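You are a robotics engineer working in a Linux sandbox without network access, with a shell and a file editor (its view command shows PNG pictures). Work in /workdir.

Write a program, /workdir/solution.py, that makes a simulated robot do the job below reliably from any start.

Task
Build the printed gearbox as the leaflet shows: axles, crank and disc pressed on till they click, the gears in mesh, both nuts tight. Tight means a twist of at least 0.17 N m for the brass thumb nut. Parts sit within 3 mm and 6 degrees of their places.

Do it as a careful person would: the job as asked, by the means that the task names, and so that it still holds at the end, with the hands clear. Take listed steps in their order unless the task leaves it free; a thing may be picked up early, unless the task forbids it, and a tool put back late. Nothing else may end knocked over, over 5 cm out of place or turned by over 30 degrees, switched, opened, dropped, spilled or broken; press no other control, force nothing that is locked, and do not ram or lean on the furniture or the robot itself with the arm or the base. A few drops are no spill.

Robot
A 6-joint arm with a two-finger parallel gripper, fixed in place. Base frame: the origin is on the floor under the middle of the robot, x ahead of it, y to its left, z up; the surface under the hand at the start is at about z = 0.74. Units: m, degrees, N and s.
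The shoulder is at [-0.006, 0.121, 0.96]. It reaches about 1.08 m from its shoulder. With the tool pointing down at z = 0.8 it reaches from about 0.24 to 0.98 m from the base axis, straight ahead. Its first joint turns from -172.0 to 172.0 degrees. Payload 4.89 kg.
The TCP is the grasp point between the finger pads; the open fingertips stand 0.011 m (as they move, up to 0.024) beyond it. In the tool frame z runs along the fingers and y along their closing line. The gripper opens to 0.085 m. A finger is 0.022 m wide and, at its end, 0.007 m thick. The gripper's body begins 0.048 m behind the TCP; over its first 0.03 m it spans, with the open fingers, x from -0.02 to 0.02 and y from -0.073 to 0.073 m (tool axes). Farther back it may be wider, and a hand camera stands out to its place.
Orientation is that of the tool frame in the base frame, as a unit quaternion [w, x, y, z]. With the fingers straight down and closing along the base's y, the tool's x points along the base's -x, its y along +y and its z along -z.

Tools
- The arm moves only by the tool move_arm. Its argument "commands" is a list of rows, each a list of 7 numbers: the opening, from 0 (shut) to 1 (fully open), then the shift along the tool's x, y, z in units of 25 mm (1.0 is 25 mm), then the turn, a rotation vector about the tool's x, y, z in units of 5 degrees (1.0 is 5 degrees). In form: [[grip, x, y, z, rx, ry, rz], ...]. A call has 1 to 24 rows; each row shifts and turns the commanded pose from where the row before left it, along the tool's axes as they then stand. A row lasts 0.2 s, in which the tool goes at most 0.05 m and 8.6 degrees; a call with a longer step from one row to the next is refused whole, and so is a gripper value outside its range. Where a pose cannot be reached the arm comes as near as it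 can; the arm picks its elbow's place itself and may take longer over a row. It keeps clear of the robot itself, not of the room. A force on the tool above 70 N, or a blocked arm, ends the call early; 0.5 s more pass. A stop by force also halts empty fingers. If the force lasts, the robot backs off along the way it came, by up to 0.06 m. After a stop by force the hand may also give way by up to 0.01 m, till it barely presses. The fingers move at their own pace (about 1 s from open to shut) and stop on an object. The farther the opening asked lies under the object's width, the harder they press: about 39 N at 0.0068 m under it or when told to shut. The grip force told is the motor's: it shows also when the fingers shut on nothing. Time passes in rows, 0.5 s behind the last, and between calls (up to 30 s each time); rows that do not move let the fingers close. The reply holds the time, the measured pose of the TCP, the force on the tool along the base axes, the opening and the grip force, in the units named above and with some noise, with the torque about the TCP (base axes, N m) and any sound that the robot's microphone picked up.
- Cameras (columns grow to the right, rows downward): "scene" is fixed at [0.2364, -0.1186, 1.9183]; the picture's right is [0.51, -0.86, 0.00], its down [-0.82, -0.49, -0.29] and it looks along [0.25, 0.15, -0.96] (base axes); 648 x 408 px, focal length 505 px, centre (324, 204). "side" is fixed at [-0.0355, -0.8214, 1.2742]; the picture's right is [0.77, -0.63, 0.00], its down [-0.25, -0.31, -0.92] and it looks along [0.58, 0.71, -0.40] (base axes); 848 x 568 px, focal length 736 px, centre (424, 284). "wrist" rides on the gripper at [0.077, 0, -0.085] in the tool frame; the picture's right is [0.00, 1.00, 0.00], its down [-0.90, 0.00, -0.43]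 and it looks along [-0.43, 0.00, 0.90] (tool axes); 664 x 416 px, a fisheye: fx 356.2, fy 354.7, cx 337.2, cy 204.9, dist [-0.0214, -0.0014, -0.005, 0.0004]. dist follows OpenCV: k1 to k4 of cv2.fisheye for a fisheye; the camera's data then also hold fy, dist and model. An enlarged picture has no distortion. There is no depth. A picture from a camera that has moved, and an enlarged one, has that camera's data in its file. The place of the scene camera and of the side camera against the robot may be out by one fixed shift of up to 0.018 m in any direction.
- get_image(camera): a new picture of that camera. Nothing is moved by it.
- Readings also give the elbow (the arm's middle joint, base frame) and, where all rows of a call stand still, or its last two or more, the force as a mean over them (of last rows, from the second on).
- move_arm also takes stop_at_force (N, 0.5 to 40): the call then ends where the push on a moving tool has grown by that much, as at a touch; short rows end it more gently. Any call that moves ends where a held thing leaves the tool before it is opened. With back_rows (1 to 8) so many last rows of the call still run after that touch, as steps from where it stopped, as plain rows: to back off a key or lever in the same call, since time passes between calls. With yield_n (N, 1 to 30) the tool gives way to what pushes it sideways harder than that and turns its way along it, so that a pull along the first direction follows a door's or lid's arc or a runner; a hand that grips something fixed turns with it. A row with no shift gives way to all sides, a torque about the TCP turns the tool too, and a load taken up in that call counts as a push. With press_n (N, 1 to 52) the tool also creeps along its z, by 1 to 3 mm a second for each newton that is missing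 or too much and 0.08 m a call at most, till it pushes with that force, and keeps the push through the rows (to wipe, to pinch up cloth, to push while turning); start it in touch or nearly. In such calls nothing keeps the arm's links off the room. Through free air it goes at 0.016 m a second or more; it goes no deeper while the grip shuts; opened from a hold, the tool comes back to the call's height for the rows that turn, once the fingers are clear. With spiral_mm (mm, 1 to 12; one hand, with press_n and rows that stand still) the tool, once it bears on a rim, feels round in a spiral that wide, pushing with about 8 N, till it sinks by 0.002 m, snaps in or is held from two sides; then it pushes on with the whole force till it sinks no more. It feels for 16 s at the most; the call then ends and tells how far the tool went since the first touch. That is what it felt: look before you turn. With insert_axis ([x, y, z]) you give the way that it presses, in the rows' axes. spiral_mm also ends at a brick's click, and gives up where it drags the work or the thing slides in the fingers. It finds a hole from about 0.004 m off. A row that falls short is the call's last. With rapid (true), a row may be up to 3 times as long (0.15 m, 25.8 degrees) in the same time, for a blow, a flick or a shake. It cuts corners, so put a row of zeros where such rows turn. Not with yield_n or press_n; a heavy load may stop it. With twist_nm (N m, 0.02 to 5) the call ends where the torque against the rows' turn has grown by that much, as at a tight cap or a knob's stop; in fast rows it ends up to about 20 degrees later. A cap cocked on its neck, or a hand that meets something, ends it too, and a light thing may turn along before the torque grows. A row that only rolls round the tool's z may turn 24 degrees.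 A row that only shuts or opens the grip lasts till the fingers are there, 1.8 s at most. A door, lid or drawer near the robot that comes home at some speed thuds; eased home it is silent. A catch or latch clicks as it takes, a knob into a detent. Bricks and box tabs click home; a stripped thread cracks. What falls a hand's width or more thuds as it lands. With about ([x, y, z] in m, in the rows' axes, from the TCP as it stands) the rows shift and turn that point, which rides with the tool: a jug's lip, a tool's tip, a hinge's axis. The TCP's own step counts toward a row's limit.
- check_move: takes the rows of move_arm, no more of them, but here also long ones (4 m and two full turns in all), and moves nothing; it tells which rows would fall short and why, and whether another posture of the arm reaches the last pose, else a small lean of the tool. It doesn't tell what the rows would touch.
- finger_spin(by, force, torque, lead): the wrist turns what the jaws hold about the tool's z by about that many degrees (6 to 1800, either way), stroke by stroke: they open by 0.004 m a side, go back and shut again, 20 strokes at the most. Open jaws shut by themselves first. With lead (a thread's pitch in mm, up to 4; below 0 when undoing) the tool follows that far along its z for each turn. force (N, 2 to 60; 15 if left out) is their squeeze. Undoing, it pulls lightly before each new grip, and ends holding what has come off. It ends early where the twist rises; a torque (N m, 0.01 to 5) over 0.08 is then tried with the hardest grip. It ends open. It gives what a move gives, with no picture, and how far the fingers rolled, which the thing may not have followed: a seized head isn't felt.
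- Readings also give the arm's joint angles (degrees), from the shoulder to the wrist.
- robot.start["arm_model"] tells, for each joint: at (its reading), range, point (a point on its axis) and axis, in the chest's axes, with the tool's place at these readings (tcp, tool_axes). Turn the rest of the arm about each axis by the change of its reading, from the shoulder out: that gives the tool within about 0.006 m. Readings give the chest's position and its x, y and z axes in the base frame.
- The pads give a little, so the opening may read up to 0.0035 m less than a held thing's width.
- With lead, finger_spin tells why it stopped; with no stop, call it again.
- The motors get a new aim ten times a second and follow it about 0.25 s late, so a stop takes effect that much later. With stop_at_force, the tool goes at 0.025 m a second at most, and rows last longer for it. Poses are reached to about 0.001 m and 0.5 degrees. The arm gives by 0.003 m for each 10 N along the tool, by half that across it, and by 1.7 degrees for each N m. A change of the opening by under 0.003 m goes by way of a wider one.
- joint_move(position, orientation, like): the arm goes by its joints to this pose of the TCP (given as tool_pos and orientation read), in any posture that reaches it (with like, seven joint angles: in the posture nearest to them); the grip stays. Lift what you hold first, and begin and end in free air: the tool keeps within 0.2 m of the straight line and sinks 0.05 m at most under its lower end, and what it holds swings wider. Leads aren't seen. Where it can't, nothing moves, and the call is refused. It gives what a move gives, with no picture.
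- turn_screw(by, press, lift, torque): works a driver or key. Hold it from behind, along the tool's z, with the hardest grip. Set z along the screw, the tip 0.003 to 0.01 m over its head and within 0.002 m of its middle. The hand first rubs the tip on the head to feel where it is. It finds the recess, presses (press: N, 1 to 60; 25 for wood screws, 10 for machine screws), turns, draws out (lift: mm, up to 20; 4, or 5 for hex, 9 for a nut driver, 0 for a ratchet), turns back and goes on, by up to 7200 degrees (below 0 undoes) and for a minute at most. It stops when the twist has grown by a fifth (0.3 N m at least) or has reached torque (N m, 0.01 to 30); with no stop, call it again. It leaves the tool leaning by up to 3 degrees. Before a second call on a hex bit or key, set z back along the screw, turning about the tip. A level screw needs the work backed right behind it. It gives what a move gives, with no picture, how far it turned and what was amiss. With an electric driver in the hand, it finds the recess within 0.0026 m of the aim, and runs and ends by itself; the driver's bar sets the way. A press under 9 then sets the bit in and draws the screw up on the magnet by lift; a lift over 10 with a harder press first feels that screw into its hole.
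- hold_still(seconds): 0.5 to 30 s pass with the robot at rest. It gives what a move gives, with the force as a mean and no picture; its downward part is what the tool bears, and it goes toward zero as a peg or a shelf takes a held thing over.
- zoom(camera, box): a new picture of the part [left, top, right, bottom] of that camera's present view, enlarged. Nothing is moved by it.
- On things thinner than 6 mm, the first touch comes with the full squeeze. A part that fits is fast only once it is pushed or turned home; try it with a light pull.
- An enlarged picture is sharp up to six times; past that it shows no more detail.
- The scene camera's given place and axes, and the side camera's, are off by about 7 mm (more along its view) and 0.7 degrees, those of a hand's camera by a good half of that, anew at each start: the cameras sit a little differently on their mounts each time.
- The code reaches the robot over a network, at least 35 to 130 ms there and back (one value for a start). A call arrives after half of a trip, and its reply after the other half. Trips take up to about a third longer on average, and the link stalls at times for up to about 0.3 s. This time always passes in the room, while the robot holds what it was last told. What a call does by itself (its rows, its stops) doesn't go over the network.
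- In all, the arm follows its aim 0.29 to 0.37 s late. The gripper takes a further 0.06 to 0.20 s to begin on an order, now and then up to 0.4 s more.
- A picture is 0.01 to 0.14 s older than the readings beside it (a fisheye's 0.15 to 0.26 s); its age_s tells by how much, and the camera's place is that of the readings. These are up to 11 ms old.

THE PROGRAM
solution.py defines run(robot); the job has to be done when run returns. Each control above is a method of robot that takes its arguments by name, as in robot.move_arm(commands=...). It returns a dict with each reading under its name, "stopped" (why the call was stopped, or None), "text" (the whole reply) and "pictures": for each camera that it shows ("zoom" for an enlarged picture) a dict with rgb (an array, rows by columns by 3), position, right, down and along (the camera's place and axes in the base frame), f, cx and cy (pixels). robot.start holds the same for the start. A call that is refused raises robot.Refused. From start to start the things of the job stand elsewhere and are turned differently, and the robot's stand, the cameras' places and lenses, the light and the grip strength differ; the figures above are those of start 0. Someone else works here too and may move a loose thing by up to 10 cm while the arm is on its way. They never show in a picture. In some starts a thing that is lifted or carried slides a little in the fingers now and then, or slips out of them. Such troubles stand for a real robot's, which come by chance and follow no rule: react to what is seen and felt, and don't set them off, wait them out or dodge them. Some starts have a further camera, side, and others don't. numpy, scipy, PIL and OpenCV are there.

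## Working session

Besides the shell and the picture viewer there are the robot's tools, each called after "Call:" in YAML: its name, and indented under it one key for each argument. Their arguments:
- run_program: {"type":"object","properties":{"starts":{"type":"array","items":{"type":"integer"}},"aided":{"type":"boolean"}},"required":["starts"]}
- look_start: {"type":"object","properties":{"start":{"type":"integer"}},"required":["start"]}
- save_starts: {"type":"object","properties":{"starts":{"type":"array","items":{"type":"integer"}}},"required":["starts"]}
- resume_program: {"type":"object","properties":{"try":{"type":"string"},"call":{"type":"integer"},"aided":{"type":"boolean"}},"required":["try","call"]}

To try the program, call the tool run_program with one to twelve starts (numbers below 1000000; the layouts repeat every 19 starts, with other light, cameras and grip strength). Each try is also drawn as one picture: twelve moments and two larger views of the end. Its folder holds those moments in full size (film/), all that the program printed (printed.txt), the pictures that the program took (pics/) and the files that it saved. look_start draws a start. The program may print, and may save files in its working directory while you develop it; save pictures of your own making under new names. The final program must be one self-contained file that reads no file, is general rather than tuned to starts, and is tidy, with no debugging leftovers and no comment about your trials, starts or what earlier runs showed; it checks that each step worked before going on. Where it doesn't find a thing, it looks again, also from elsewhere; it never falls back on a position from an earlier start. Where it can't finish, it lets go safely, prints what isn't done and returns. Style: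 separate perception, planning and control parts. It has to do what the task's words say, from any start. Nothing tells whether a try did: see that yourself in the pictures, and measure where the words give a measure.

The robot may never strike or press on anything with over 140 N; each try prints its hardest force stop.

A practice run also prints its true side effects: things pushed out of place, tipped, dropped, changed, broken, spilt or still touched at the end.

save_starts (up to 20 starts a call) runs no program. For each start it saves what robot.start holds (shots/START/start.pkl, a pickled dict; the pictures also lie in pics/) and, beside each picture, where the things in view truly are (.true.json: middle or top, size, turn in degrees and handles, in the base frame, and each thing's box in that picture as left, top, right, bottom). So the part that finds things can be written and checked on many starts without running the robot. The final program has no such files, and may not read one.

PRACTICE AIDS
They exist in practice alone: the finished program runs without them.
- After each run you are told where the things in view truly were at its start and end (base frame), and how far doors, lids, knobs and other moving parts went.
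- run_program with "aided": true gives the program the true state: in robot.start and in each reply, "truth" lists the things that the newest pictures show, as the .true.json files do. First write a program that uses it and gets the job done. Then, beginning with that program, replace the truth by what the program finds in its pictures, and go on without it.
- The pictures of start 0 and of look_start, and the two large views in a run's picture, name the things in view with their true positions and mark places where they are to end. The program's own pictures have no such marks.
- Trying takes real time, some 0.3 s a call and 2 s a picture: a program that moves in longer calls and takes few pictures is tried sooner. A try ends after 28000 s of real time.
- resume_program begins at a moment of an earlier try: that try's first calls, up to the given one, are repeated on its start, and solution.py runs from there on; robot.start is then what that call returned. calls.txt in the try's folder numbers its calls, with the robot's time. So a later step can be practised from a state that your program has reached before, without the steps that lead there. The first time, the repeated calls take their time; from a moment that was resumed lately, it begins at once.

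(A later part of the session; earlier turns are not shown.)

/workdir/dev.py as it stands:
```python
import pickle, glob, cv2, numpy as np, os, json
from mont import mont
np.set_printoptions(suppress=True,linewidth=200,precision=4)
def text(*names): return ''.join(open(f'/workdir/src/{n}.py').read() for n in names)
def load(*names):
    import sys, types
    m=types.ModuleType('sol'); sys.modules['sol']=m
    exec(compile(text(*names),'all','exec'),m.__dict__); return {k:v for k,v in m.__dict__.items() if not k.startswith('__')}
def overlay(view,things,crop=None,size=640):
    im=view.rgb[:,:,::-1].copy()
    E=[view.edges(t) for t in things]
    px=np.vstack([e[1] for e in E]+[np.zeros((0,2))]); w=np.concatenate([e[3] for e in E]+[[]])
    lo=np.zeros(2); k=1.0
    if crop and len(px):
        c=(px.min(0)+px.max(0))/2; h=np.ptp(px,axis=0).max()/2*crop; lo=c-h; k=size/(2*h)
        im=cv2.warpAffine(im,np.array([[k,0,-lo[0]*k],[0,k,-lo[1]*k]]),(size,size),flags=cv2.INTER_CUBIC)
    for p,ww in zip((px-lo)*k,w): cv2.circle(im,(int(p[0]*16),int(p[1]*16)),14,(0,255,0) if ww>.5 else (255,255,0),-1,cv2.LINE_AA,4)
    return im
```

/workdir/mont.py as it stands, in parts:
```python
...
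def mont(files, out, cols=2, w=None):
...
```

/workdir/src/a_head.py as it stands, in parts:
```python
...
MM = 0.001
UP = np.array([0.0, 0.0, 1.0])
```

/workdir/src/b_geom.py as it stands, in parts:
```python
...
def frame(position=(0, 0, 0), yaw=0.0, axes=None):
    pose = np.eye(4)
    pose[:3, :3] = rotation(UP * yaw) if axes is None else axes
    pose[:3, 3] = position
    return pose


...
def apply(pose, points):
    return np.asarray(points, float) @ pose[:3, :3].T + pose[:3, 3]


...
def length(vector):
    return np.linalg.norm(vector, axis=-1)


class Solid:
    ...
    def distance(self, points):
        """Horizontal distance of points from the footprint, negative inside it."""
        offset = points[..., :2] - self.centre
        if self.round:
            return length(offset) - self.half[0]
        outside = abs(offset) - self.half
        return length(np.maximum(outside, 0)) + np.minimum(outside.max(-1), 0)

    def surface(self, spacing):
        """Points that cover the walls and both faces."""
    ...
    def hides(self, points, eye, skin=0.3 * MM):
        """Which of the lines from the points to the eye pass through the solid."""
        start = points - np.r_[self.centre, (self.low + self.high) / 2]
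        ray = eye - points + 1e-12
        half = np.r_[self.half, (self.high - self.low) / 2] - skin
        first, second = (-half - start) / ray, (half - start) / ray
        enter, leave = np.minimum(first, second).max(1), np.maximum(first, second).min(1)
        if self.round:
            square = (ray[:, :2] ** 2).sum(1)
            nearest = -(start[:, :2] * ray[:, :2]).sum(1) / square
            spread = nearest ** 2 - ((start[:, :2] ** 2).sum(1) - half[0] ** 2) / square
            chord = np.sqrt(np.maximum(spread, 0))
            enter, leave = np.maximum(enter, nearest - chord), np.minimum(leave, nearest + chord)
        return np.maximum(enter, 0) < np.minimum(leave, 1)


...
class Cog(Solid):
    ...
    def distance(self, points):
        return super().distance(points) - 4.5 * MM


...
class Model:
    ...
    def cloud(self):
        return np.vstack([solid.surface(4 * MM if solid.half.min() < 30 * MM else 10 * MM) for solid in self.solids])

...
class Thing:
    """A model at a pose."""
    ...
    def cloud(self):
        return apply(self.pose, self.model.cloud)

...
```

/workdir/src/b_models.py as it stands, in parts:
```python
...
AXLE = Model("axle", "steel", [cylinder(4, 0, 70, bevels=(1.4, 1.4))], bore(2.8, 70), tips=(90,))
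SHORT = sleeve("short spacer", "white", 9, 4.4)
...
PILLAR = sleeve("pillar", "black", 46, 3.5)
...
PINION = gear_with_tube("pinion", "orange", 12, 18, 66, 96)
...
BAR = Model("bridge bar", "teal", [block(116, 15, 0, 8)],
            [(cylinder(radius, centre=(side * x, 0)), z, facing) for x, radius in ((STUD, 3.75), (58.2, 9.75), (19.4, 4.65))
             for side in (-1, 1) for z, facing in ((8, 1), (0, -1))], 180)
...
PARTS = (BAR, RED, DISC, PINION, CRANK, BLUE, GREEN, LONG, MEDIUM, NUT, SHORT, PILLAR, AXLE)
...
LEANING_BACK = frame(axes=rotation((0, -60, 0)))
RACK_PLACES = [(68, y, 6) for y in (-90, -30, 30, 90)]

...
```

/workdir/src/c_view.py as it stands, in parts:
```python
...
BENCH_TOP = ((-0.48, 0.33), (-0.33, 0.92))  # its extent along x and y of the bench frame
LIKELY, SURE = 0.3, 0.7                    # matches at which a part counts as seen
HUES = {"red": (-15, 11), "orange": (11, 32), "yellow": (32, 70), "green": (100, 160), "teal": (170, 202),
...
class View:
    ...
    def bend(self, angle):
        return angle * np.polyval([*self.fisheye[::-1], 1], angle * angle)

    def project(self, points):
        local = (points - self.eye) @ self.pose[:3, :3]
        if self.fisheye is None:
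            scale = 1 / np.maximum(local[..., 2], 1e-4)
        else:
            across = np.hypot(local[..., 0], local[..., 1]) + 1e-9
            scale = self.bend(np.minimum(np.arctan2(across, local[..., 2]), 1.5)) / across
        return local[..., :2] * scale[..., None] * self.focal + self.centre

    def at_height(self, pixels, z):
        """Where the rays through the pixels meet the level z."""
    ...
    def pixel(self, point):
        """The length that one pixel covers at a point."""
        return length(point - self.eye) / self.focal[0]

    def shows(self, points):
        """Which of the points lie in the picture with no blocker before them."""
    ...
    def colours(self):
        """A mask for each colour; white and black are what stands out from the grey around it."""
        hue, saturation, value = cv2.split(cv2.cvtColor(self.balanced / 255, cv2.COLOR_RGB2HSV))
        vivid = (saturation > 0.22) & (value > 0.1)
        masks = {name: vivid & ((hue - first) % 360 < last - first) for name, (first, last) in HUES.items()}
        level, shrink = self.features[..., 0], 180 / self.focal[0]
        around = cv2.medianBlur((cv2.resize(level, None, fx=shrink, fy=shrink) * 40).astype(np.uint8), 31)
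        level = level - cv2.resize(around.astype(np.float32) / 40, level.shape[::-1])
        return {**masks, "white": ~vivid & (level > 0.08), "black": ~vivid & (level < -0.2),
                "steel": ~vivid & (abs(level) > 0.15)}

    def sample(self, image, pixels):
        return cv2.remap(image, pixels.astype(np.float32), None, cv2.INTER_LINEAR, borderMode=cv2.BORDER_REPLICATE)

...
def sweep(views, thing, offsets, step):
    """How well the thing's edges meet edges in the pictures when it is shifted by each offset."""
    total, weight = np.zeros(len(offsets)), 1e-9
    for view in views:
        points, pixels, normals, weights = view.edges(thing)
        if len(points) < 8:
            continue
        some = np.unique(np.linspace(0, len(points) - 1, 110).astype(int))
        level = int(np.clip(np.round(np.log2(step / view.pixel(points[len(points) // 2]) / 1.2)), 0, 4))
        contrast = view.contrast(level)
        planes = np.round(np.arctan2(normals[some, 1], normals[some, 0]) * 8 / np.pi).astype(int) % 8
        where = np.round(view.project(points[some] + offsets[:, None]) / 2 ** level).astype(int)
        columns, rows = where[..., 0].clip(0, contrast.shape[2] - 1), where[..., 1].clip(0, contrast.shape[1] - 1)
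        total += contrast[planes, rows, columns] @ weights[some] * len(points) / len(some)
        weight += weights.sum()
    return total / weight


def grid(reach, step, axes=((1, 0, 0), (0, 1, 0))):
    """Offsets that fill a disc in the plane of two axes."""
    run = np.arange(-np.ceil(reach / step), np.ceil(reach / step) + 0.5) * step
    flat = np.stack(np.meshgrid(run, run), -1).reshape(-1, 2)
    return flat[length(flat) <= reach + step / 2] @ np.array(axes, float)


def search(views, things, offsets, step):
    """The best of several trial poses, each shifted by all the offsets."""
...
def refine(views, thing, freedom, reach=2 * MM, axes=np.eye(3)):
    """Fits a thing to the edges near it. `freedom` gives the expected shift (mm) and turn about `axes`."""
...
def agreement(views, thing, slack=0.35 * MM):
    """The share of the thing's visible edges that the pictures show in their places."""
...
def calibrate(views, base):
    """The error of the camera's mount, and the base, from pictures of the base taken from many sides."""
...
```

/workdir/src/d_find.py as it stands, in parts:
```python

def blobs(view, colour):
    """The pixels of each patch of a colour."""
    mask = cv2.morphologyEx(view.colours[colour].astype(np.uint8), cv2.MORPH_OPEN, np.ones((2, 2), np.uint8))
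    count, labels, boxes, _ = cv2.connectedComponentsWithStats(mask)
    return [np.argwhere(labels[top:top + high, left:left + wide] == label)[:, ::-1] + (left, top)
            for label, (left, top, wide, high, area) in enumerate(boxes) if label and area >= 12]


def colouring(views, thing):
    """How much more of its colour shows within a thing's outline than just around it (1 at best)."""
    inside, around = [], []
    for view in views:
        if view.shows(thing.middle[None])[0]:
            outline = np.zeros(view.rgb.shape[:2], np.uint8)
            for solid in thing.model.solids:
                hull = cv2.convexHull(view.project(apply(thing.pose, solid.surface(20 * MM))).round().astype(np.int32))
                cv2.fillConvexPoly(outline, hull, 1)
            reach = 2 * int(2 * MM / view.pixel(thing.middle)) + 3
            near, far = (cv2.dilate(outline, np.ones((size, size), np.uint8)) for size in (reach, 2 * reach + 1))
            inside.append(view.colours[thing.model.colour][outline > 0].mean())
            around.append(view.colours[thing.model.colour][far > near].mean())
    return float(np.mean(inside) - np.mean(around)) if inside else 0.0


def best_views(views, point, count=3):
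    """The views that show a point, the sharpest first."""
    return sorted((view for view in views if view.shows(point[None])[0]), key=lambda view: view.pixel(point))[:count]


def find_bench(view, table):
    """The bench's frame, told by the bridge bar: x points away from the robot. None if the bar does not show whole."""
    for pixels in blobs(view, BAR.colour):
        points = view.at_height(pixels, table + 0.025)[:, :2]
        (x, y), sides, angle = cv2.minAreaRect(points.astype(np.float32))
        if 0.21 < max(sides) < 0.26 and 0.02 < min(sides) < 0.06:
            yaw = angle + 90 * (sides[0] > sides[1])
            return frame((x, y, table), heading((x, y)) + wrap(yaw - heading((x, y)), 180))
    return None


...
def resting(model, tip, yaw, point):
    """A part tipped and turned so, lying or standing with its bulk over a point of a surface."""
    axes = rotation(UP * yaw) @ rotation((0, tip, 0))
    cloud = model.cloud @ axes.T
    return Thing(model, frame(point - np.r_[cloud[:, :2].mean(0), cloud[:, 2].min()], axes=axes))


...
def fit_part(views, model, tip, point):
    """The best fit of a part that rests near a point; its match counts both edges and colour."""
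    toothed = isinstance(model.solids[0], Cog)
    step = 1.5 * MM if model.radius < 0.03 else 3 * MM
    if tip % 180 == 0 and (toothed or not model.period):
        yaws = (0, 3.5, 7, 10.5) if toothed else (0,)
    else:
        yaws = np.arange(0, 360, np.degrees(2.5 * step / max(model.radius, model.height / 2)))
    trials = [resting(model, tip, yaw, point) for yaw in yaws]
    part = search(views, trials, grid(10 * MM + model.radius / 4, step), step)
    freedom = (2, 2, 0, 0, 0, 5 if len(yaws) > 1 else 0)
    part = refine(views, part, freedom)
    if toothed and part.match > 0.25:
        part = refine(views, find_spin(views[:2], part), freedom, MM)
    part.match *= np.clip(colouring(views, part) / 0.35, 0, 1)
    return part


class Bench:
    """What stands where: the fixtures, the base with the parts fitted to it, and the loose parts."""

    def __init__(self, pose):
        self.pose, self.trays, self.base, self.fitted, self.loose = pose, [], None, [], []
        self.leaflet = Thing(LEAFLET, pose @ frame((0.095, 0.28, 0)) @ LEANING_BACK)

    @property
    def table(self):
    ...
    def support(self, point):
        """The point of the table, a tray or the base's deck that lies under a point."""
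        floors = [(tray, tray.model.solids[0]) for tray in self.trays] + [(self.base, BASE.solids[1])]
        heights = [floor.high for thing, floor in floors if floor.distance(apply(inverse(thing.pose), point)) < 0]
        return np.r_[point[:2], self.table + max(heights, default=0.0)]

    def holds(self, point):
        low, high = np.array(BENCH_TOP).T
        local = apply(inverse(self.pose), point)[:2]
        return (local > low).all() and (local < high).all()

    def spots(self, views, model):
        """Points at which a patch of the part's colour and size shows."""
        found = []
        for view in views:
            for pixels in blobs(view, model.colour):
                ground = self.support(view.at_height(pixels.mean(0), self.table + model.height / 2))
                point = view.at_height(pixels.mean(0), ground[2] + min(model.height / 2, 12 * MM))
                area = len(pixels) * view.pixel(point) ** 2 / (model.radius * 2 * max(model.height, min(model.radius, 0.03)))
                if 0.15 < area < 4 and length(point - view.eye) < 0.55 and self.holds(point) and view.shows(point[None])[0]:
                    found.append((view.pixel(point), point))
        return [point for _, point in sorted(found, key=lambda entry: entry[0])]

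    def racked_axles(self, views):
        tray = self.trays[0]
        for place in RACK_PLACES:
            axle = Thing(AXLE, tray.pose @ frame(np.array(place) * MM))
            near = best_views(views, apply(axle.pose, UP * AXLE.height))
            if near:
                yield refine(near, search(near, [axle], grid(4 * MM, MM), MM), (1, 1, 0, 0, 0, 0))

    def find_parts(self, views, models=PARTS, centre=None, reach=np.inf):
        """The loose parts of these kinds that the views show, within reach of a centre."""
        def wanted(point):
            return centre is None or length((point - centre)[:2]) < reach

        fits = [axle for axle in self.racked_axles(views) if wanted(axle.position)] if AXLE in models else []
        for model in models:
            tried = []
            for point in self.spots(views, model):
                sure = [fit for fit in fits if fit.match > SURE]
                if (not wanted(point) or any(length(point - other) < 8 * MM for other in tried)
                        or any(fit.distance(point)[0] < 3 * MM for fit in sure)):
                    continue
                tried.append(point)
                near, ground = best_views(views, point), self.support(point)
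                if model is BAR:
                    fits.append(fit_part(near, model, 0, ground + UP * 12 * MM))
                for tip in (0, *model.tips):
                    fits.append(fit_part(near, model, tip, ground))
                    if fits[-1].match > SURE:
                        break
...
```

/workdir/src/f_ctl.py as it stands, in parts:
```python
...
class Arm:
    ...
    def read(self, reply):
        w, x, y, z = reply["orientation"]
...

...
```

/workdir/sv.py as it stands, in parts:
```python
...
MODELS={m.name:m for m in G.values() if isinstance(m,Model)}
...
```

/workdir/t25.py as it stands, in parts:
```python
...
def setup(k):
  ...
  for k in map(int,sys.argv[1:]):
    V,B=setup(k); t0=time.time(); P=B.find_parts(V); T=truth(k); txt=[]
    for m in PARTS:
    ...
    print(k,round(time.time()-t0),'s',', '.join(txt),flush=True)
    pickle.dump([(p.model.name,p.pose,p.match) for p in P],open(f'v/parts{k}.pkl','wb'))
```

```bash
cd /workdir && python - <<'EOF'
s=open('src/d_find.py').read()
old=s[s.index("    def spots(self, views, model):"):]
new='''    def spots(self, views, model):
        """Points at which patches of the part's colour and size show, those seen most often first."""
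        found, size = [], 2 * model.radius * max(model.height, min(model.radius, 0.03))
        for view in views:
            for pixels in view.patches(model.colour):
                ground = self.support(view.at_height(pixels.mean(0), self.table + model.height / 2))
                point = view.at_height(pixels.mean(0), ground[2] + min(model.height / 2, 12 * MM))
                if (0.15 < len(pixels) * view.pixel(point) ** 2 / size < 4 and length(point - view.eye) < 0.55
                        and self.holds(point) and view.shows(point[None])[0]):
                    found.append(point)
        found, spots = np.reshape(found, (-1, 3)), []
        while len(found):
            near = length(found[:, None] - found) < 8 * MM + model.radius / 4
            group = near[near.sum(1).argmax()]
            spots.append(found[group].mean(0))
            found = found[~group]
        return spots

    def racked_axles(self, views):
        for place in RACK_PLACES:
            axle = Thing(AXLE, self.trays[0].pose @ frame(np.array(place) * MM))
            near = best_views(views, apply(axle.pose, UP * AXLE.height))
            if near:
                yield refine(near, search(near, [axle], grid(4 * MM, MM), MM), (1, 1, 0, 0, 0, 0))

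    def find_parts(self, views, counts, within=lambda point: True):
        """The loose parts that the views show; the search for a kind ends when so many of it are sure."""
        fits = [axle for axle in self.racked_axles(views) if within(axle.position)] if counts.get(AXLE) else []
        spots = {model: list(filter(within, self.spots(views, model)))[:12] for model in PARTS if counts.get(model)}
        for tipped, model in product((False, True), spots):
            for point in spots[model]:
                sure = distinct(fit for fit in fits if fit.match > SURE)
                if sum(fit.model is model for fit in sure) >= counts[model]:
                    break
                near, ground = best_views(views, point), self.support(point)
                if near and all(fit.distance(point)[0] > 3 * MM for fit in sure):
                    if model is BAR and not tipped:
                        fits.append(fit_part(near, model, 0, ground + UP * BAR_REST))
                    fits += [fit_part(near, model, tip, ground) for tip in (model.tips if tipped else (0,))]
        return distinct(fit for fit in fits if fit.match > LIKELY)
'''
s=s.replace(old,new)
old=s[s.index("def blobs(view, colour):"):s.index("def colouring(")]
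s=s.replace(old,'').replace("blobs(view, BAR.colour)","view.patches(BAR.colour)")
s=s.replace('''class Bench:''','''def distinct(fits):
    """The best of the fits, without those that claim the room of a better one."""
    kept = []
    for fit in sorted(fits, key=lambda fit: -fit.match):
        near = [other for other in kept if length(other.middle - fit.middle) < 0.2]
        if all(other.distance(np.vstack([fit.middle, fit.cloud])).min() > -1.5 * MM for other in near):
            kept.append(fit)
    return kept


class Bench:''')
open('src/d_find.py','w').write(s)
s=open('src/c_view.py').read()
s=s.replace('''    def sample(self, image, pixels):''','''    def patches(self, colour):
        """The pixels of each patch of a colour."""
        mask = cv2.morphologyEx(self.colours[colour].astype(np.uint8), cv2.MORPH_OPEN, np.ones((2, 2), np.uint8))
        _, labels, boxes, _ = cv2.connectedComponentsWithStats(mask)
        return [np.argwhere(labels[top:top + high, left:left + wide] == label)[:, ::-1] + (left, top)
                for label, (left, top, wide, high, area) in enumerate(boxes) if label and area >= 20]

    def sample(self, image, pixels):''').replace("LIKELY, SURE = 0.3, 0.7 ","LIKELY, SURE = 0.4, 0.7 ")
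open('src/c_view.py','w').write(s)
s=open('src/b_models.py').read()
s=s.replace("RACK_PLACES =","BAR_REST = 12 * MM    # the height of the blocks on which the bar lies in its tray\nRACK_PLACES =")
open('src/b_models.py','w').write(s)
EOF
sed -i 's/P=B.find_parts(V);/P=B.find_parts(V,{m:NEED.get(m,1) for m in PARTS});/' t25.py
export OMP_NUM_THREADS=1 OPENBLAS_NUM_THREADS=1; python -m cProfile -s tottime t25.py 3 | head -30
```

```text
3 36 s brid 98, outp 67, disc 96, pini 74, cran 83, blue 55, gree 66, long 93, medi 96 94, thum 90 90, shor 87 56 | 51t90! 42!, pill 97 MISSING, axle 91 88 86 79
         10250415 function calls (10234137 primitive calls) in 36.582 seconds

   Ordered by: internal time

   ncalls  tottime  percall  cumtime  percall filename:lineno(function)
    30021    6.983    0.000    8.847    0.000 all:399(project)
   486006    4.388    0.000    4.388    0.000 {method 'reduce' of 'numpy.ufunc' objects}
   120532    4.007    0.000   11.458    0.000 all:124(hides)
     1822    3.120    0.002   25.963    0.014 all:511(sweep)
   252328    2.771    0.000    3.907    0.000 _index_tricks_impl.py:344(__getitem__)
    34409    1.153    0.000    1.529    0.000 _polynomial_impl.py:711(polyval)
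   132312    0.851    0.000    0.893    0.000 all:46(apply)
    42647    0.796    0.000   13.904    0.000 all:268(hides)
     2044    0.756    0.000    0.759    0.000 shape_base.py:380(stack)
     6354    0.713    0.000    2.175    0.000 all:220(edges)
     7694    0.493    0.000   13.007    0.002 all:422(shows)
    34409    0.438    0.000    1.975    0.000 all:396(bend)
    59557    0.434    0.000    0.900    0.000 all:42(inverse)
    17614    0.426    0.000    0.492    0.000 _methods.py:98(_clip)
  1725824    0.400    0.000    0.400    0.000 {built-in method builtins.isinstance}
   778881    0.367    0.000    0.367    0.000 {built-in method numpy.array}
     6354    0.366    0.000   17.816    0.003 all:483(edges)
     2106    0.329    0.000    0.629    0.000 all:493(nearest_edges)
    53405    0.326    0.000    0.666    0.000 _linalg.py:2623(norm)
    65064    0.243    0.000    0.334    0.000 _twodim_base_impl.py:176(eye)
    34409    0.243    0.000    0.282    0.000 numeric.py:98(zeros_like)
     7992    0.239    0.000    0.783    0.000 numeric.py:1556(cross)
  1069693    0.237    0.000    0.237    0.000 {method 'append' of 'list' objects}
        9    0.236    0.026    0.331    0.037 all:447(colours)
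```

```bash
cd /workdir && python - <<'EOF'
s=open('src/d_find.py').read()
s=s.replace("self.spots(views, model)))[:12] for","self.spots(views, model))) for")
s=s.replace("for point in spots[model]:","for point in spots[model][:10 if tipped else 60]:")
open('src/d_find.py','w').write(s)
s=open('src/b_geom.py').read()
s=s.replace('''        start = points - np.r_[self.centre, (self.low + self.high) / 2]
        ray = eye - points + 1e-12
        half = np.r_[self.half, (self.high - self.low) / 2] - skin
        first, second = (-half - start) / ray, (half - start) / ray
        enter, leave = np.minimum(first, second).max(1), np.maximum(first, second).min(1)
        if self.round:
            square = (ray[:, :2] ** 2).sum(1)
            nearest = -(start[:, :2] * ray[:, :2]).sum(1) / square
            spread = nearest ** 2 - ((start[:, :2] ** 2).sum(1) - half[0] ** 2) / square
''','''        start = (points - (*self.centre, (self.low + self.high) / 2)).T.copy()
        ray = (eye - points + 1e-12).T.copy()
        half = np.array([[*self.half, (self.high - self.low) / 2]]).T - skin
        first, second = (-half - start) / ray, (half - start) / ray
        enter, leave = np.minimum(first, second).max(0), np.maximum(first, second).min(0)
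        if self.round:
            square = ray[0] ** 2 + ray[1] ** 2
            nearest = -(start[0] * ray[0] + start[1] * ray[1]) / square
            spread = nearest ** 2 - (start[0] ** 2 + start[1] ** 2 - half[0] ** 2) / square
''')
open('src/b_geom.py','w').write(s)
s=open('src/c_view.py').read()
s=s.replace('''        return angle * np.polyval([*self.fisheye[::-1], 1], angle * angle)
''','''        square, (first, second, third, fourth) = angle * angle, self.fisheye
        return angle * (1 + square * (first + square * (second + square * (third + square * fourth))))
''')
s=s.replace("across = np.hypot(local[..., 0], local[..., 1]) + 1e-9","across = np.sqrt(local[..., 0] ** 2 + local[..., 1] ** 2) + 1e-9")
s=s.replace("points[some] + offsets[:, None]","points[some] + offsets[:, None]").replace("len(points) - 1, 110)","len(points) - 1, 80)")
open('src/c_view.py','w').write(s)
EOF
cat > t26.py <<'EOF'
from t25 import *
ims=[]
for a in sys.argv[1:]:
    k,name=a.split(':'); V,B=setup(int(k))
    for n,p,m in pickle.load(open(f'v/parts{k}.pkl','rb')):
        if n.startswith(name) and m<.75:
            t=Thing(MODELS[n],p)
            for v in best_views(V,t.middle):
                im=overlay(v,[t],3,300); cv2.putText(im,f'{k} {n} {m:.2f} {agreement([v],t):.2f} {colouring([v],t):.2f}',(3,14),0,.45,(0,0,255),1); ims.append(im)
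mont(ims[:24],'v/a.png',6,300)
EOF
export OMP_NUM_THREADS=1 OPENBLAS_NUM_THREADS=1; (python t25.py 0 1 2 3 4 5 6 7 8 > v/o1.txt 2>&1 &  python t25.py 9 10 11 12 13 14 15 16 17 18 > v/o2.txt 2>&1; wait); cat v/o1.txt v/o2.txt
```

```text
0 16 s brid 98, outp 74, disc 96, pini 71, cran 86, blue 64 | 58, gree 70, long 89, medi 95 84, thum 95 93, shor 86 79, pill 96 94, axle 87 87 80 76
1 26 s brid 94, outp 51, disc 96, pini 66, cran 77, blue 56, gree 59, long 88, medi 83 78t90, thum 89 84, shor 84 MISSING, pill 87 84, axle 85 84 82 77
2 20 s brid 89, outp 54, disc 95, pini 67, cran 80, blue 54 | 49, gree 59, long 88, medi 87 86, thum 84 80, shor 87 78, pill 86 73, axle 84 84 78 72
3 20 s brid 98, outp 67, disc 96, pini 72, cran 83, blue 57, gree 66, long 93, medi 96 94, thum 90 90, shor 87 56 | 51t90! 42!, pill 97 90, axle 91 87 86 79
4 14 s brid 97, outp 68, disc 89, pini 76, cran 85, blue 65, gree 64, long 95, medi 97 89, thum 93 89, shor 91 89, pill 97 93, axle 88 86 84 74
5 16 s brid 98, outp 70, disc 93, pini 72, cran 85, blue 61, gree 65, long 92, medi 98 93, thum 97 95, shor 85 75, pill 97 95, axle 85 83 78 73
6 17 s brid 94, outp 66, disc 95, pini  MISSING, cran 82 | 45, blue 57, gree 65, long 88, medi 94 92, thum 94 93, shor 92 83, pill 93 89, axle 86 85 82 75
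7 20 s brid 83, outp 56, disc 91, pini 60, cran 77, blue 51, gree 58, long 77, medi 85 82, thum 87 81, shor 80 68, pill 76 72, axle 88 84 79 75
8 19 s brid 81, outp 53, disc 94, pini 66, cran 78, blue 52 | 50, gree 54, long 86, medi 87 81, thum 86 72, shor 83 79, pill 86 79, axle 83 81 77 76
9 16 s brid 99, outp 73, disc 95, pini 76, cran 82, blue 56, gree 62, long 93, medi 96 89, thum 94 92, shor 91 90, pill 97 85, axle 91 89 80 78
10 14 s brid 95, outp 73, disc 95, pini 73, cran 82, blue 64, gree 57, long 90, medi 97 91, thum 96 92, shor 92 89, pill 97 93, axle 87 83 82 77
11 23 s brid 96, outp 61, disc 90, pini 71, cran 83, blue 54, gree 57, long 89, medi 93 90, thum 91 88, shor 93 92, pill 95 MISSING, axle 86 85 81 78
12 21 s brid 94, outp 60, disc 94, pini 67, cran 77, blue 57, gree 60 | 60, long 87, medi 97 90, thum 89 76, shor 89 78, pill 95 89, axle 84 80 79 75
13 16 s brid 94, outp 64, disc 84, pini 75, cran 83, blue 59, gree 63, long 86, medi 94 89, thum 88 87, shor 88 83, pill 84 81, axle 84 83 78 75
14 19 s brid 94, outp 61, disc 94, pini 63, cran 82, blue 53, gree 64, long 92, medi 92 89, thum 95 93, shor 89 83, pill 97 87, axle 90 90 83 82
15 14 s brid 96, outp 71, disc 95, pini 70, cran 85, blue 62, gree 48, long 90, medi 95 95, thum 96 94, shor 94 91, pill 96 92, axle 85 85 83 80
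16 20 s brid 98, outp 60, disc 90, pini 70, cran 85, blue 58, gree 51, long 88, medi 92 91, thum 86 86, shor 91 88, pill 93 89, axle 82 81 79 72
17 24 s brid 86, outp 57, disc 93, pini 65, cran 83, blue 56, gree 59, long 86, medi 89 80, thum 84 76, shor 83 75, pill 92 75, axle 85 83 83 69 | 44t90
18 15 s brid 97, outp 72, disc 95, pini 70, cran 86, blue 68, gree 69, long 94, medi 97 90, thum 95 91, shor 91 81, pill 94 94, axle 86 85 85 79
```

```bash
cd /workdir && cat > t27.py <<'EOF'
from t25 import *
ims=[]
for k,m,p in ((1,SHORT,(.475,.469,.739)),(3,SHORT,(.619,.507,.739)),(3,SHORT,(.464,.134,.739)),(6,PINION,(.963,.023,.745)),(11,PILLAR,(.677,.251,.745)),(11,PILLAR,(.606,.487,.745))):
    V,B=setup(k); t=Thing(m,frame(p)); near=best_views(V,t.middle); f=fit_part(near,m,0,B.support(t.position))
    print(k,m.name,round(f.match,2),[round(colouring([v],f),2) for v in near],round(min([length((s-t.middle)[:2]) for s in B.spots(V,m)]),3),len(B.spots(V,m)),B.support(t.position))
    for v in (near+near+near)[:3]:
        im=overlay(v,[f],4,280); ims.append(im)
        rgb=v.rgb; v.rgb=np.dstack([v.colours[m.colour]*255]*3).astype(np.uint8); ims.append(overlay(v,[f],4,280)); v.rgb=rgb
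mont(ims,'v/a.png',6,250)
EOF
python t27.py
```

```text
1 short spacer 0.33 [0.1, 0.06, 0.23] 0.012 72 [0.475  0.469  0.7387]
3 short spacer 0.57 [0.57, 0.39, -0.24] 0.007 52 [0.619  0.507  0.7388]
3 short spacer 0.87 [0.53, 0.52, 0.47] 0.004 52 [0.464  0.134  0.7388]
6 pinion 0.68 [0.92, 0.93, 0.92] 0.019 3 [0.963  0.023  0.7448]
11 pillar 0.91 [0.83, 0.81, 0.75] 0.013 59 [0.677  0.251  0.7447]
11 pillar 0.86 [0.86, 0.86, 0.72] 0.101 59 [0.606  0.487  0.7447]
```

View /workdir/v/a.png

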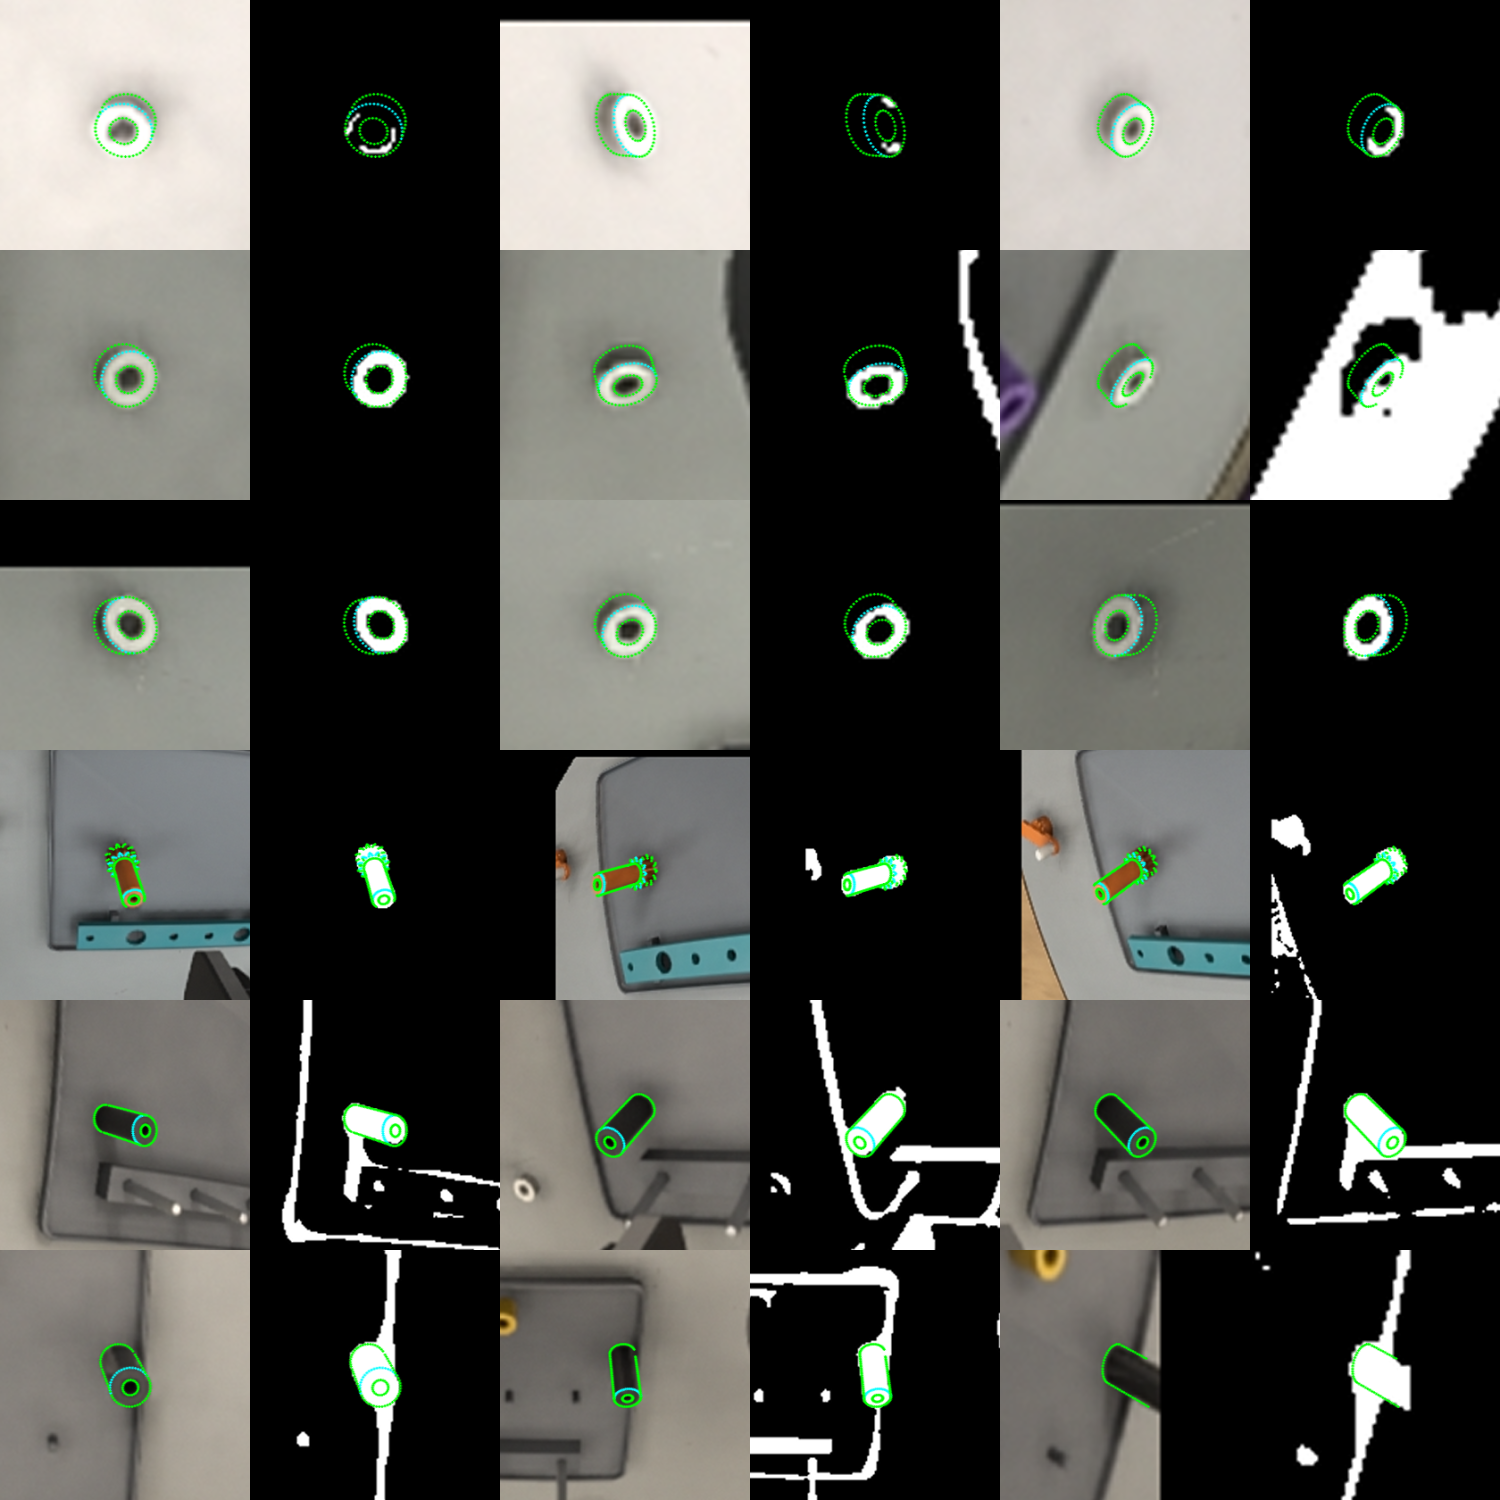

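```bash
cd /workdir && python - <<'EOF'
s=open('src/d_find.py').read()
old=s[s.index("def colouring("):s.index("def best_views(")]
new='''def colouring(view, thing):
    """The share of a thing's outline that is filled with its colour."""
    outline = np.zeros(view.rgb.shape[:2], np.uint8)
    for solid in thing.model.solids:
        hull = cv2.convexHull(view.project(apply(thing.pose, solid.surface(20 * MM))).round().astype(np.int32))
        cv2.fillConvexPoly(outline, hull, 1)
    return view.colours[thing.model.colour][outline > 0].sum() / (outline.sum() + 1)


'''
s=s.replace(old,new)
s=s.replace("    part.match *= np.clip(colouring(views, part) / 0.35, 0, 1)\n","    part.match *= min(1.0, max(colouring(view, part) for view in views) / (0.35 if model is SHORT else 0.6))\n")
old=s[s.index("    def spots(self, views, model):"):s.index("        found, spots = np.reshape")]
new='''    def spots(self, views, model, tip):
        """Points at which patches of the part's colour and size show, those seen most often first."""
        found, size = [], 2 * model.radius * max(model.height, min(model.radius, 0.03))
        height = resting(model, tip, 0, np.zeros(3)).cloud[:, 2].mean()
        for view in views:
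            for pixels in view.patches(model.colour) + (view.patches("black") if model is SHORT else []):
                ground = self.support(view.at_height(pixels.mean(0), self.table + height))
                point = view.at_height(pixels.mean(0), ground[2] + height)
                if (0.15 < len(pixels) * view.pixel(point) ** 2 / size < 4 and length(point - view.eye) < 0.55
                        and self.holds(point) and view.shows(point[None])[0]):
                    found.append(point)
'''
s=s.replace(old,new)
old=s[s.index("        spots = {model: list(filter("):s.index("        return distinct(fit for fit in fits if fit.match > LIKELY)")]
new='''        models = [model for model in PARTS if counts.get(model)]
        for model, tip in [(model, 0) for model in models] + [(model, tip) for model in models for tip in model.tips]:
            for point in list(filter(within, self.spots(views, model, tip)))[:10 if tip else 80]:
                sure = distinct(fit for fit in fits if fit.match > SURE)
                if sum(fit.model is model for fit in sure) >= counts[model]:
                    break
                near, ground = best_views(views, point), self.support(point)
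                if near and all(fit.distance(point)[0] > 3 * MM for fit in sure):
                    fits += [fit_part(near, model, tip, ground + UP * rise) for rise in ((0, BAR_REST) if model is BAR else (0,))]
'''
s=s.replace(old,new)
s=s.replace('''        if all(other.distance(np.vstack([fit.middle, fit.cloud])).min() > -1.5 * MM for other in near):''',
'''        if all(length(other.middle - fit.middle) > 7 * MM and other.distance(fit.cloud).min() > -1.5 * MM for other in near):''')
open('src/d_find.py','w').write(s)
s=open('src/c_view.py').read()
old=s[s.index("        level = level - cv2.resize(around"):s.index("    def sample(self")]
new='''        lighter = level - cv2.resize(around.astype(np.float32) / 40, level.shape[::-1])
        return {**masks, "white": ~vivid & ((lighter > 0.08) | (self.rgb.min(2) > 245)), "black": ~vivid & (lighter < -0.2),
                "steel": ~vivid & (abs(lighter) > 0.12)}

    def patches(self, colour):
        """The pixels of each patch of a colour, both as it is and with its thin parts cut off."""
        found = []
        for width in (2, round(self.focal[0] / 50)):
            brush = cv2.getStructuringElement(cv2.MORPH_ELLIPSE, (width, width))
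            mask = cv2.morphologyEx(self.colours[colour].astype(np.uint8), cv2.MORPH_OPEN, brush)
            _, labels, boxes, _ = cv2.connectedComponentsWithStats(mask)
            found += [np.argwhere(labels[top:top + high, left:left + wide] == label)[:, ::-1] + (left, top)
                      for label, (left, top, wide, high, area) in enumerate(boxes) if label and area >= 20]
        return found

'''
s=s.replace(old,new)
open('src/c_view.py','w').write(s)
EOF
export OMP_NUM_THREADS=1 OPENBLAS_NUM_THREADS=1; (python t25.py 0 1 2 3 4 5 6 7 8 > v/o1.txt 2>&1 &  python t25.py 9 10 11 12 13 14 15 16 17 18 > v/o2.txt 2>&1; wait); cat v/o1.txt v/o2.txt
```

```text
0 20 s brid 98, outp 74, disc 95, pini 71, cran 86, blue 64, gree 70, long 90, medi 95 85, thum 95 93, shor 88 88, pill 96 94, axle 87 87 80 76
1 25 s brid 94, outp 51, disc 96, pini 66, cran 77, blue 55, gree 60, long 87, medi 83 79t90, thum 89 84, shor 89 84, pill 86 84, axle 85 84 82 77
2 26 s brid 89, outp 55, disc 95, pini 67, cran 80, blue 53, gree 60, long 89, medi 87 86, thum 83 80, shor 87 79, pill 85 74, axle 84 84 78 72
3 23 s brid 97, outp 68, disc 96, pini 73, cran 83, blue 56, gree 66, long 93, medi 96 94, thum 90 88, shor 87 83, pill 97 90, axle 91 87 86 79
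4 21 s brid 97 | 41, outp 68, disc 90, pini 75, cran 84, blue 65, gree 57, long 95, medi 96 89, thum 93 89, shor 91 89, pill 97 93, axle 88 86 84 74
5 23 s brid 98, outp 69, disc 94, pini 72, cran 86, blue 61, gree 64, long 92, medi 98 93, thum 97 95, shor 90 75, pill 97 95, axle 85 83 78 73
6 29 s brid 93, outp 67, disc 95, pini 68 | 40t96!, cran 82, blue 57, gree 65, long 88, medi 94 93, thum 94 93, shor 91 83, pill 96 89, axle 86 85 82 75
7 29 s brid 83, outp 55, disc 91, pini 59, cran 77, blue 51, gree 58, long 77, medi 85 82, thum 86 82, shor 79 69 | 42t90! 42!, pill 75 70, axle 88 84 79 75
8 29 s brid 81, outp 52, disc 93, pini 65, cran 77, blue 51, gree 53, long 84, medi 86 81, thum 86 72, shor 83 79, pill 86 77, axle 83 81 77 76
9 20 s brid 99, outp 73, disc 95, pini 75, cran 81, blue 66, gree 62, long 93, medi 95 89, thum 94 92, shor 91 91, pill 97 86, axle 91 89 80 78
10 20 s brid 95, outp 73, disc 95, pini 73, cran 82, blue 64, gree 57, long 89, medi 97 91, thum 96 92, shor 92 90, pill 97 93, axle 87 83 82 77
11 25 s brid 95, outp 61, disc 90, pini 70, cran 83, blue 53, gree 57, long 90, medi 92 90, thum 91 88, shor 93 92, pill 90 85, axle 86 85 81 78
12 30 s brid 94, outp 60, disc 94, pini 67, cran 77, blue 57, gree 60, long 88, medi 97 91, thum 89 76, shor 89 78, pill 95 88, axle 84 80 79 75
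13 22 s brid 94, outp 64, disc 84, pini 75, cran 83, blue 59, gree 63, long 86, medi 93 89, thum 88 87, shor 88 84, pill 84 80, axle 84 83 78 75
14 25 s brid 94, outp 62, disc 94, pini 64, cran 82, blue 51, gree 65, long 91, medi 92 89, thum 95 93, shor 88 83, pill 97 86, axle 90 90 83 82
15 25 s brid 96, outp 71, disc 96, pini 68, cran 85, blue 62, gree 64, long 90, medi 95 94, thum 96 95, shor 94 91, pill 98 93, axle 85 85 83 80
16 26 s brid 98, outp 60, disc 89, pini 70, cran 85, blue 58, gree 51, long 87, medi 92 91, thum 87 86, shor 91 88, pill 93 91, axle 82 81 79 72
17 26 s brid 86, outp 57, disc 93, pini 65, cran 82, blue 56, gree 58, long 86, medi 89 80, thum 83 77, shor 82 75, pill 91 74, axle 85 83 83 71
18 21 s brid 97, outp 72, disc 95, pini 71, cran 86, blue 68, gree 68, long 94, medi 97 97, thum 95 91, shor 91 81, pill 94 94, axle 86 85 85 79
```

```bash
cd /workdir
grep -h -o "\['[^]]*\]$" runs/00[689]*/printed.txt | sed 's/[0-9.-]\+/N/g' | sort | uniq -c | sort -rn | cut -c1-330 | head -20; grep -h "spin\|tried\|touch\|nut at" runs/009*/printed.txt | cut -c1-420; ls runs/009*/ runs/009*/pics | head -20; head -5 runs/009*/calls.txt
```

```text
      5 ['fingers rolled: N', 'strokes: N']
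      2 ['heard: snap']
      1 ['heard: snap', "stopped in row N: the force on the tool changed by as much as was asked; the commanded pose now lies on the row's line, as far along as the tool got"]
25.4 spiral err [-0.1  0.7 -0.1] [-0.11 -0.02  0.21] F[0.1, -0.6, 0.4] M[-0.05, -0.03, 0.02] gap 0.0075 38.2 stopped in row 2: it sank and bears again, or is held from two sides; the comman ['the tool went since the first touch: [-0.0016, 0.0022, -0.0138]', 'heard: snap']
97.0 spiral err [-0.2 -0.8 -0.3] [ 0.1  -0.56  0.23] F[-0.1, -0.6, 1.8] M[0.0, 0.02, 0.0] gap 0.0173 38.7 stopped in row 2: it sank and bears again, or is held from two sides; the comman ['the tool went since the first touch: [-0.0013, -0.0005, 0.0]']
216.6 spiral err [-0.2 -0.   0.3] [-0.08  0.45 -0.33] F[0.6, 0.9, 0.8] M[-0.02, -0.02, -0.01] gap 0.018 38.7 stopped in row 2: it sank and bears again, or is held from two sides; the comman ['the tool went since the first touch: [-0.0009, -0.0006, -0.0665]']
256.1 spiral err [ 1.9  1.8 -0.4] [-0.45 -0.08 -0.37] F[-0.4, 0.4, -0.3] M[0.01, -0.03, -0.04] gap 0.0301 38.8 stopped in row 2: it sank and bears again, or is held from two sides; the comman ['the tool went since the first touch: [0.0023, 0.0022, -0.0003]']
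283.7 touch err [0.2 1.1 5.3] [ 0.    0.   -0.12] F[-1.1, 1.1, -0.7] M[0.04, 0.03, -0.02] gap 0.024 38.8 stopped in row 8: the force on the tool changed by as much as was asked; the com []
350.5 spin err [1.  0.8 2.4] [   0.47    0.45 -179.42] F[0.4, -0.9, 0.0] M[0.0, 0.0, 0.0] gap 0.0373 0.1 None ['fingers rolled: 1080.0', 'strokes: 7']
nut at [-103.9321    0.8259   78.3357] 0.72
415.8 spin err [1.8 2.8 1.1] [ -0.45   0.83 141.43] F[0.0, -1.0, -0.3] M[-0.01, 0.0, 0.0] gap 0.0366 0.0 None ['fingers rolled: 940.0', 'strokes: 6']
nut at [-103.6398    0.8799   76.6812] 0.74
442.6 spin err [0.5 1.7 1.5] [  -0.34   -0.67 -142.37] F[-0.4, 1.0, 0.8] M[0.01, -0.03, 0.01] gap 0.0373 0.1 the twist at the wrist rose to the torque asked for ['fingers rolled: 127.0', 'strokes: 3']
nut at [-104.7273    0.7492   73.6768] 0.61
445.6 tried err [0.4 1.8 1.5] [  -0.52   -0.55 -143.96] F[-0.3, 0.2, -0.3] M[0.01, 0.03, -0.25] gap 0.024 38.9 stopped in row 2: the torque grew by the amount asked; the commanded pose is now []
runs/009_start0/:
calls.txt
film
film.png
log.pkl
pics
printed.txt
solution.py

runs/009_start0/pics:
000_scene.json
000_scene.png
000_side.json
000_side.png
000_wrist.json
000_wrist.png
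002_zoom.json
002_zoom.png
007_zoom.json
007_zoom.png
1 3.2 s move_arm
2 3.3 s zoom
3 4.8 s move_arm
4 7.1 s move_arm
5 8.7 s move_arm
```

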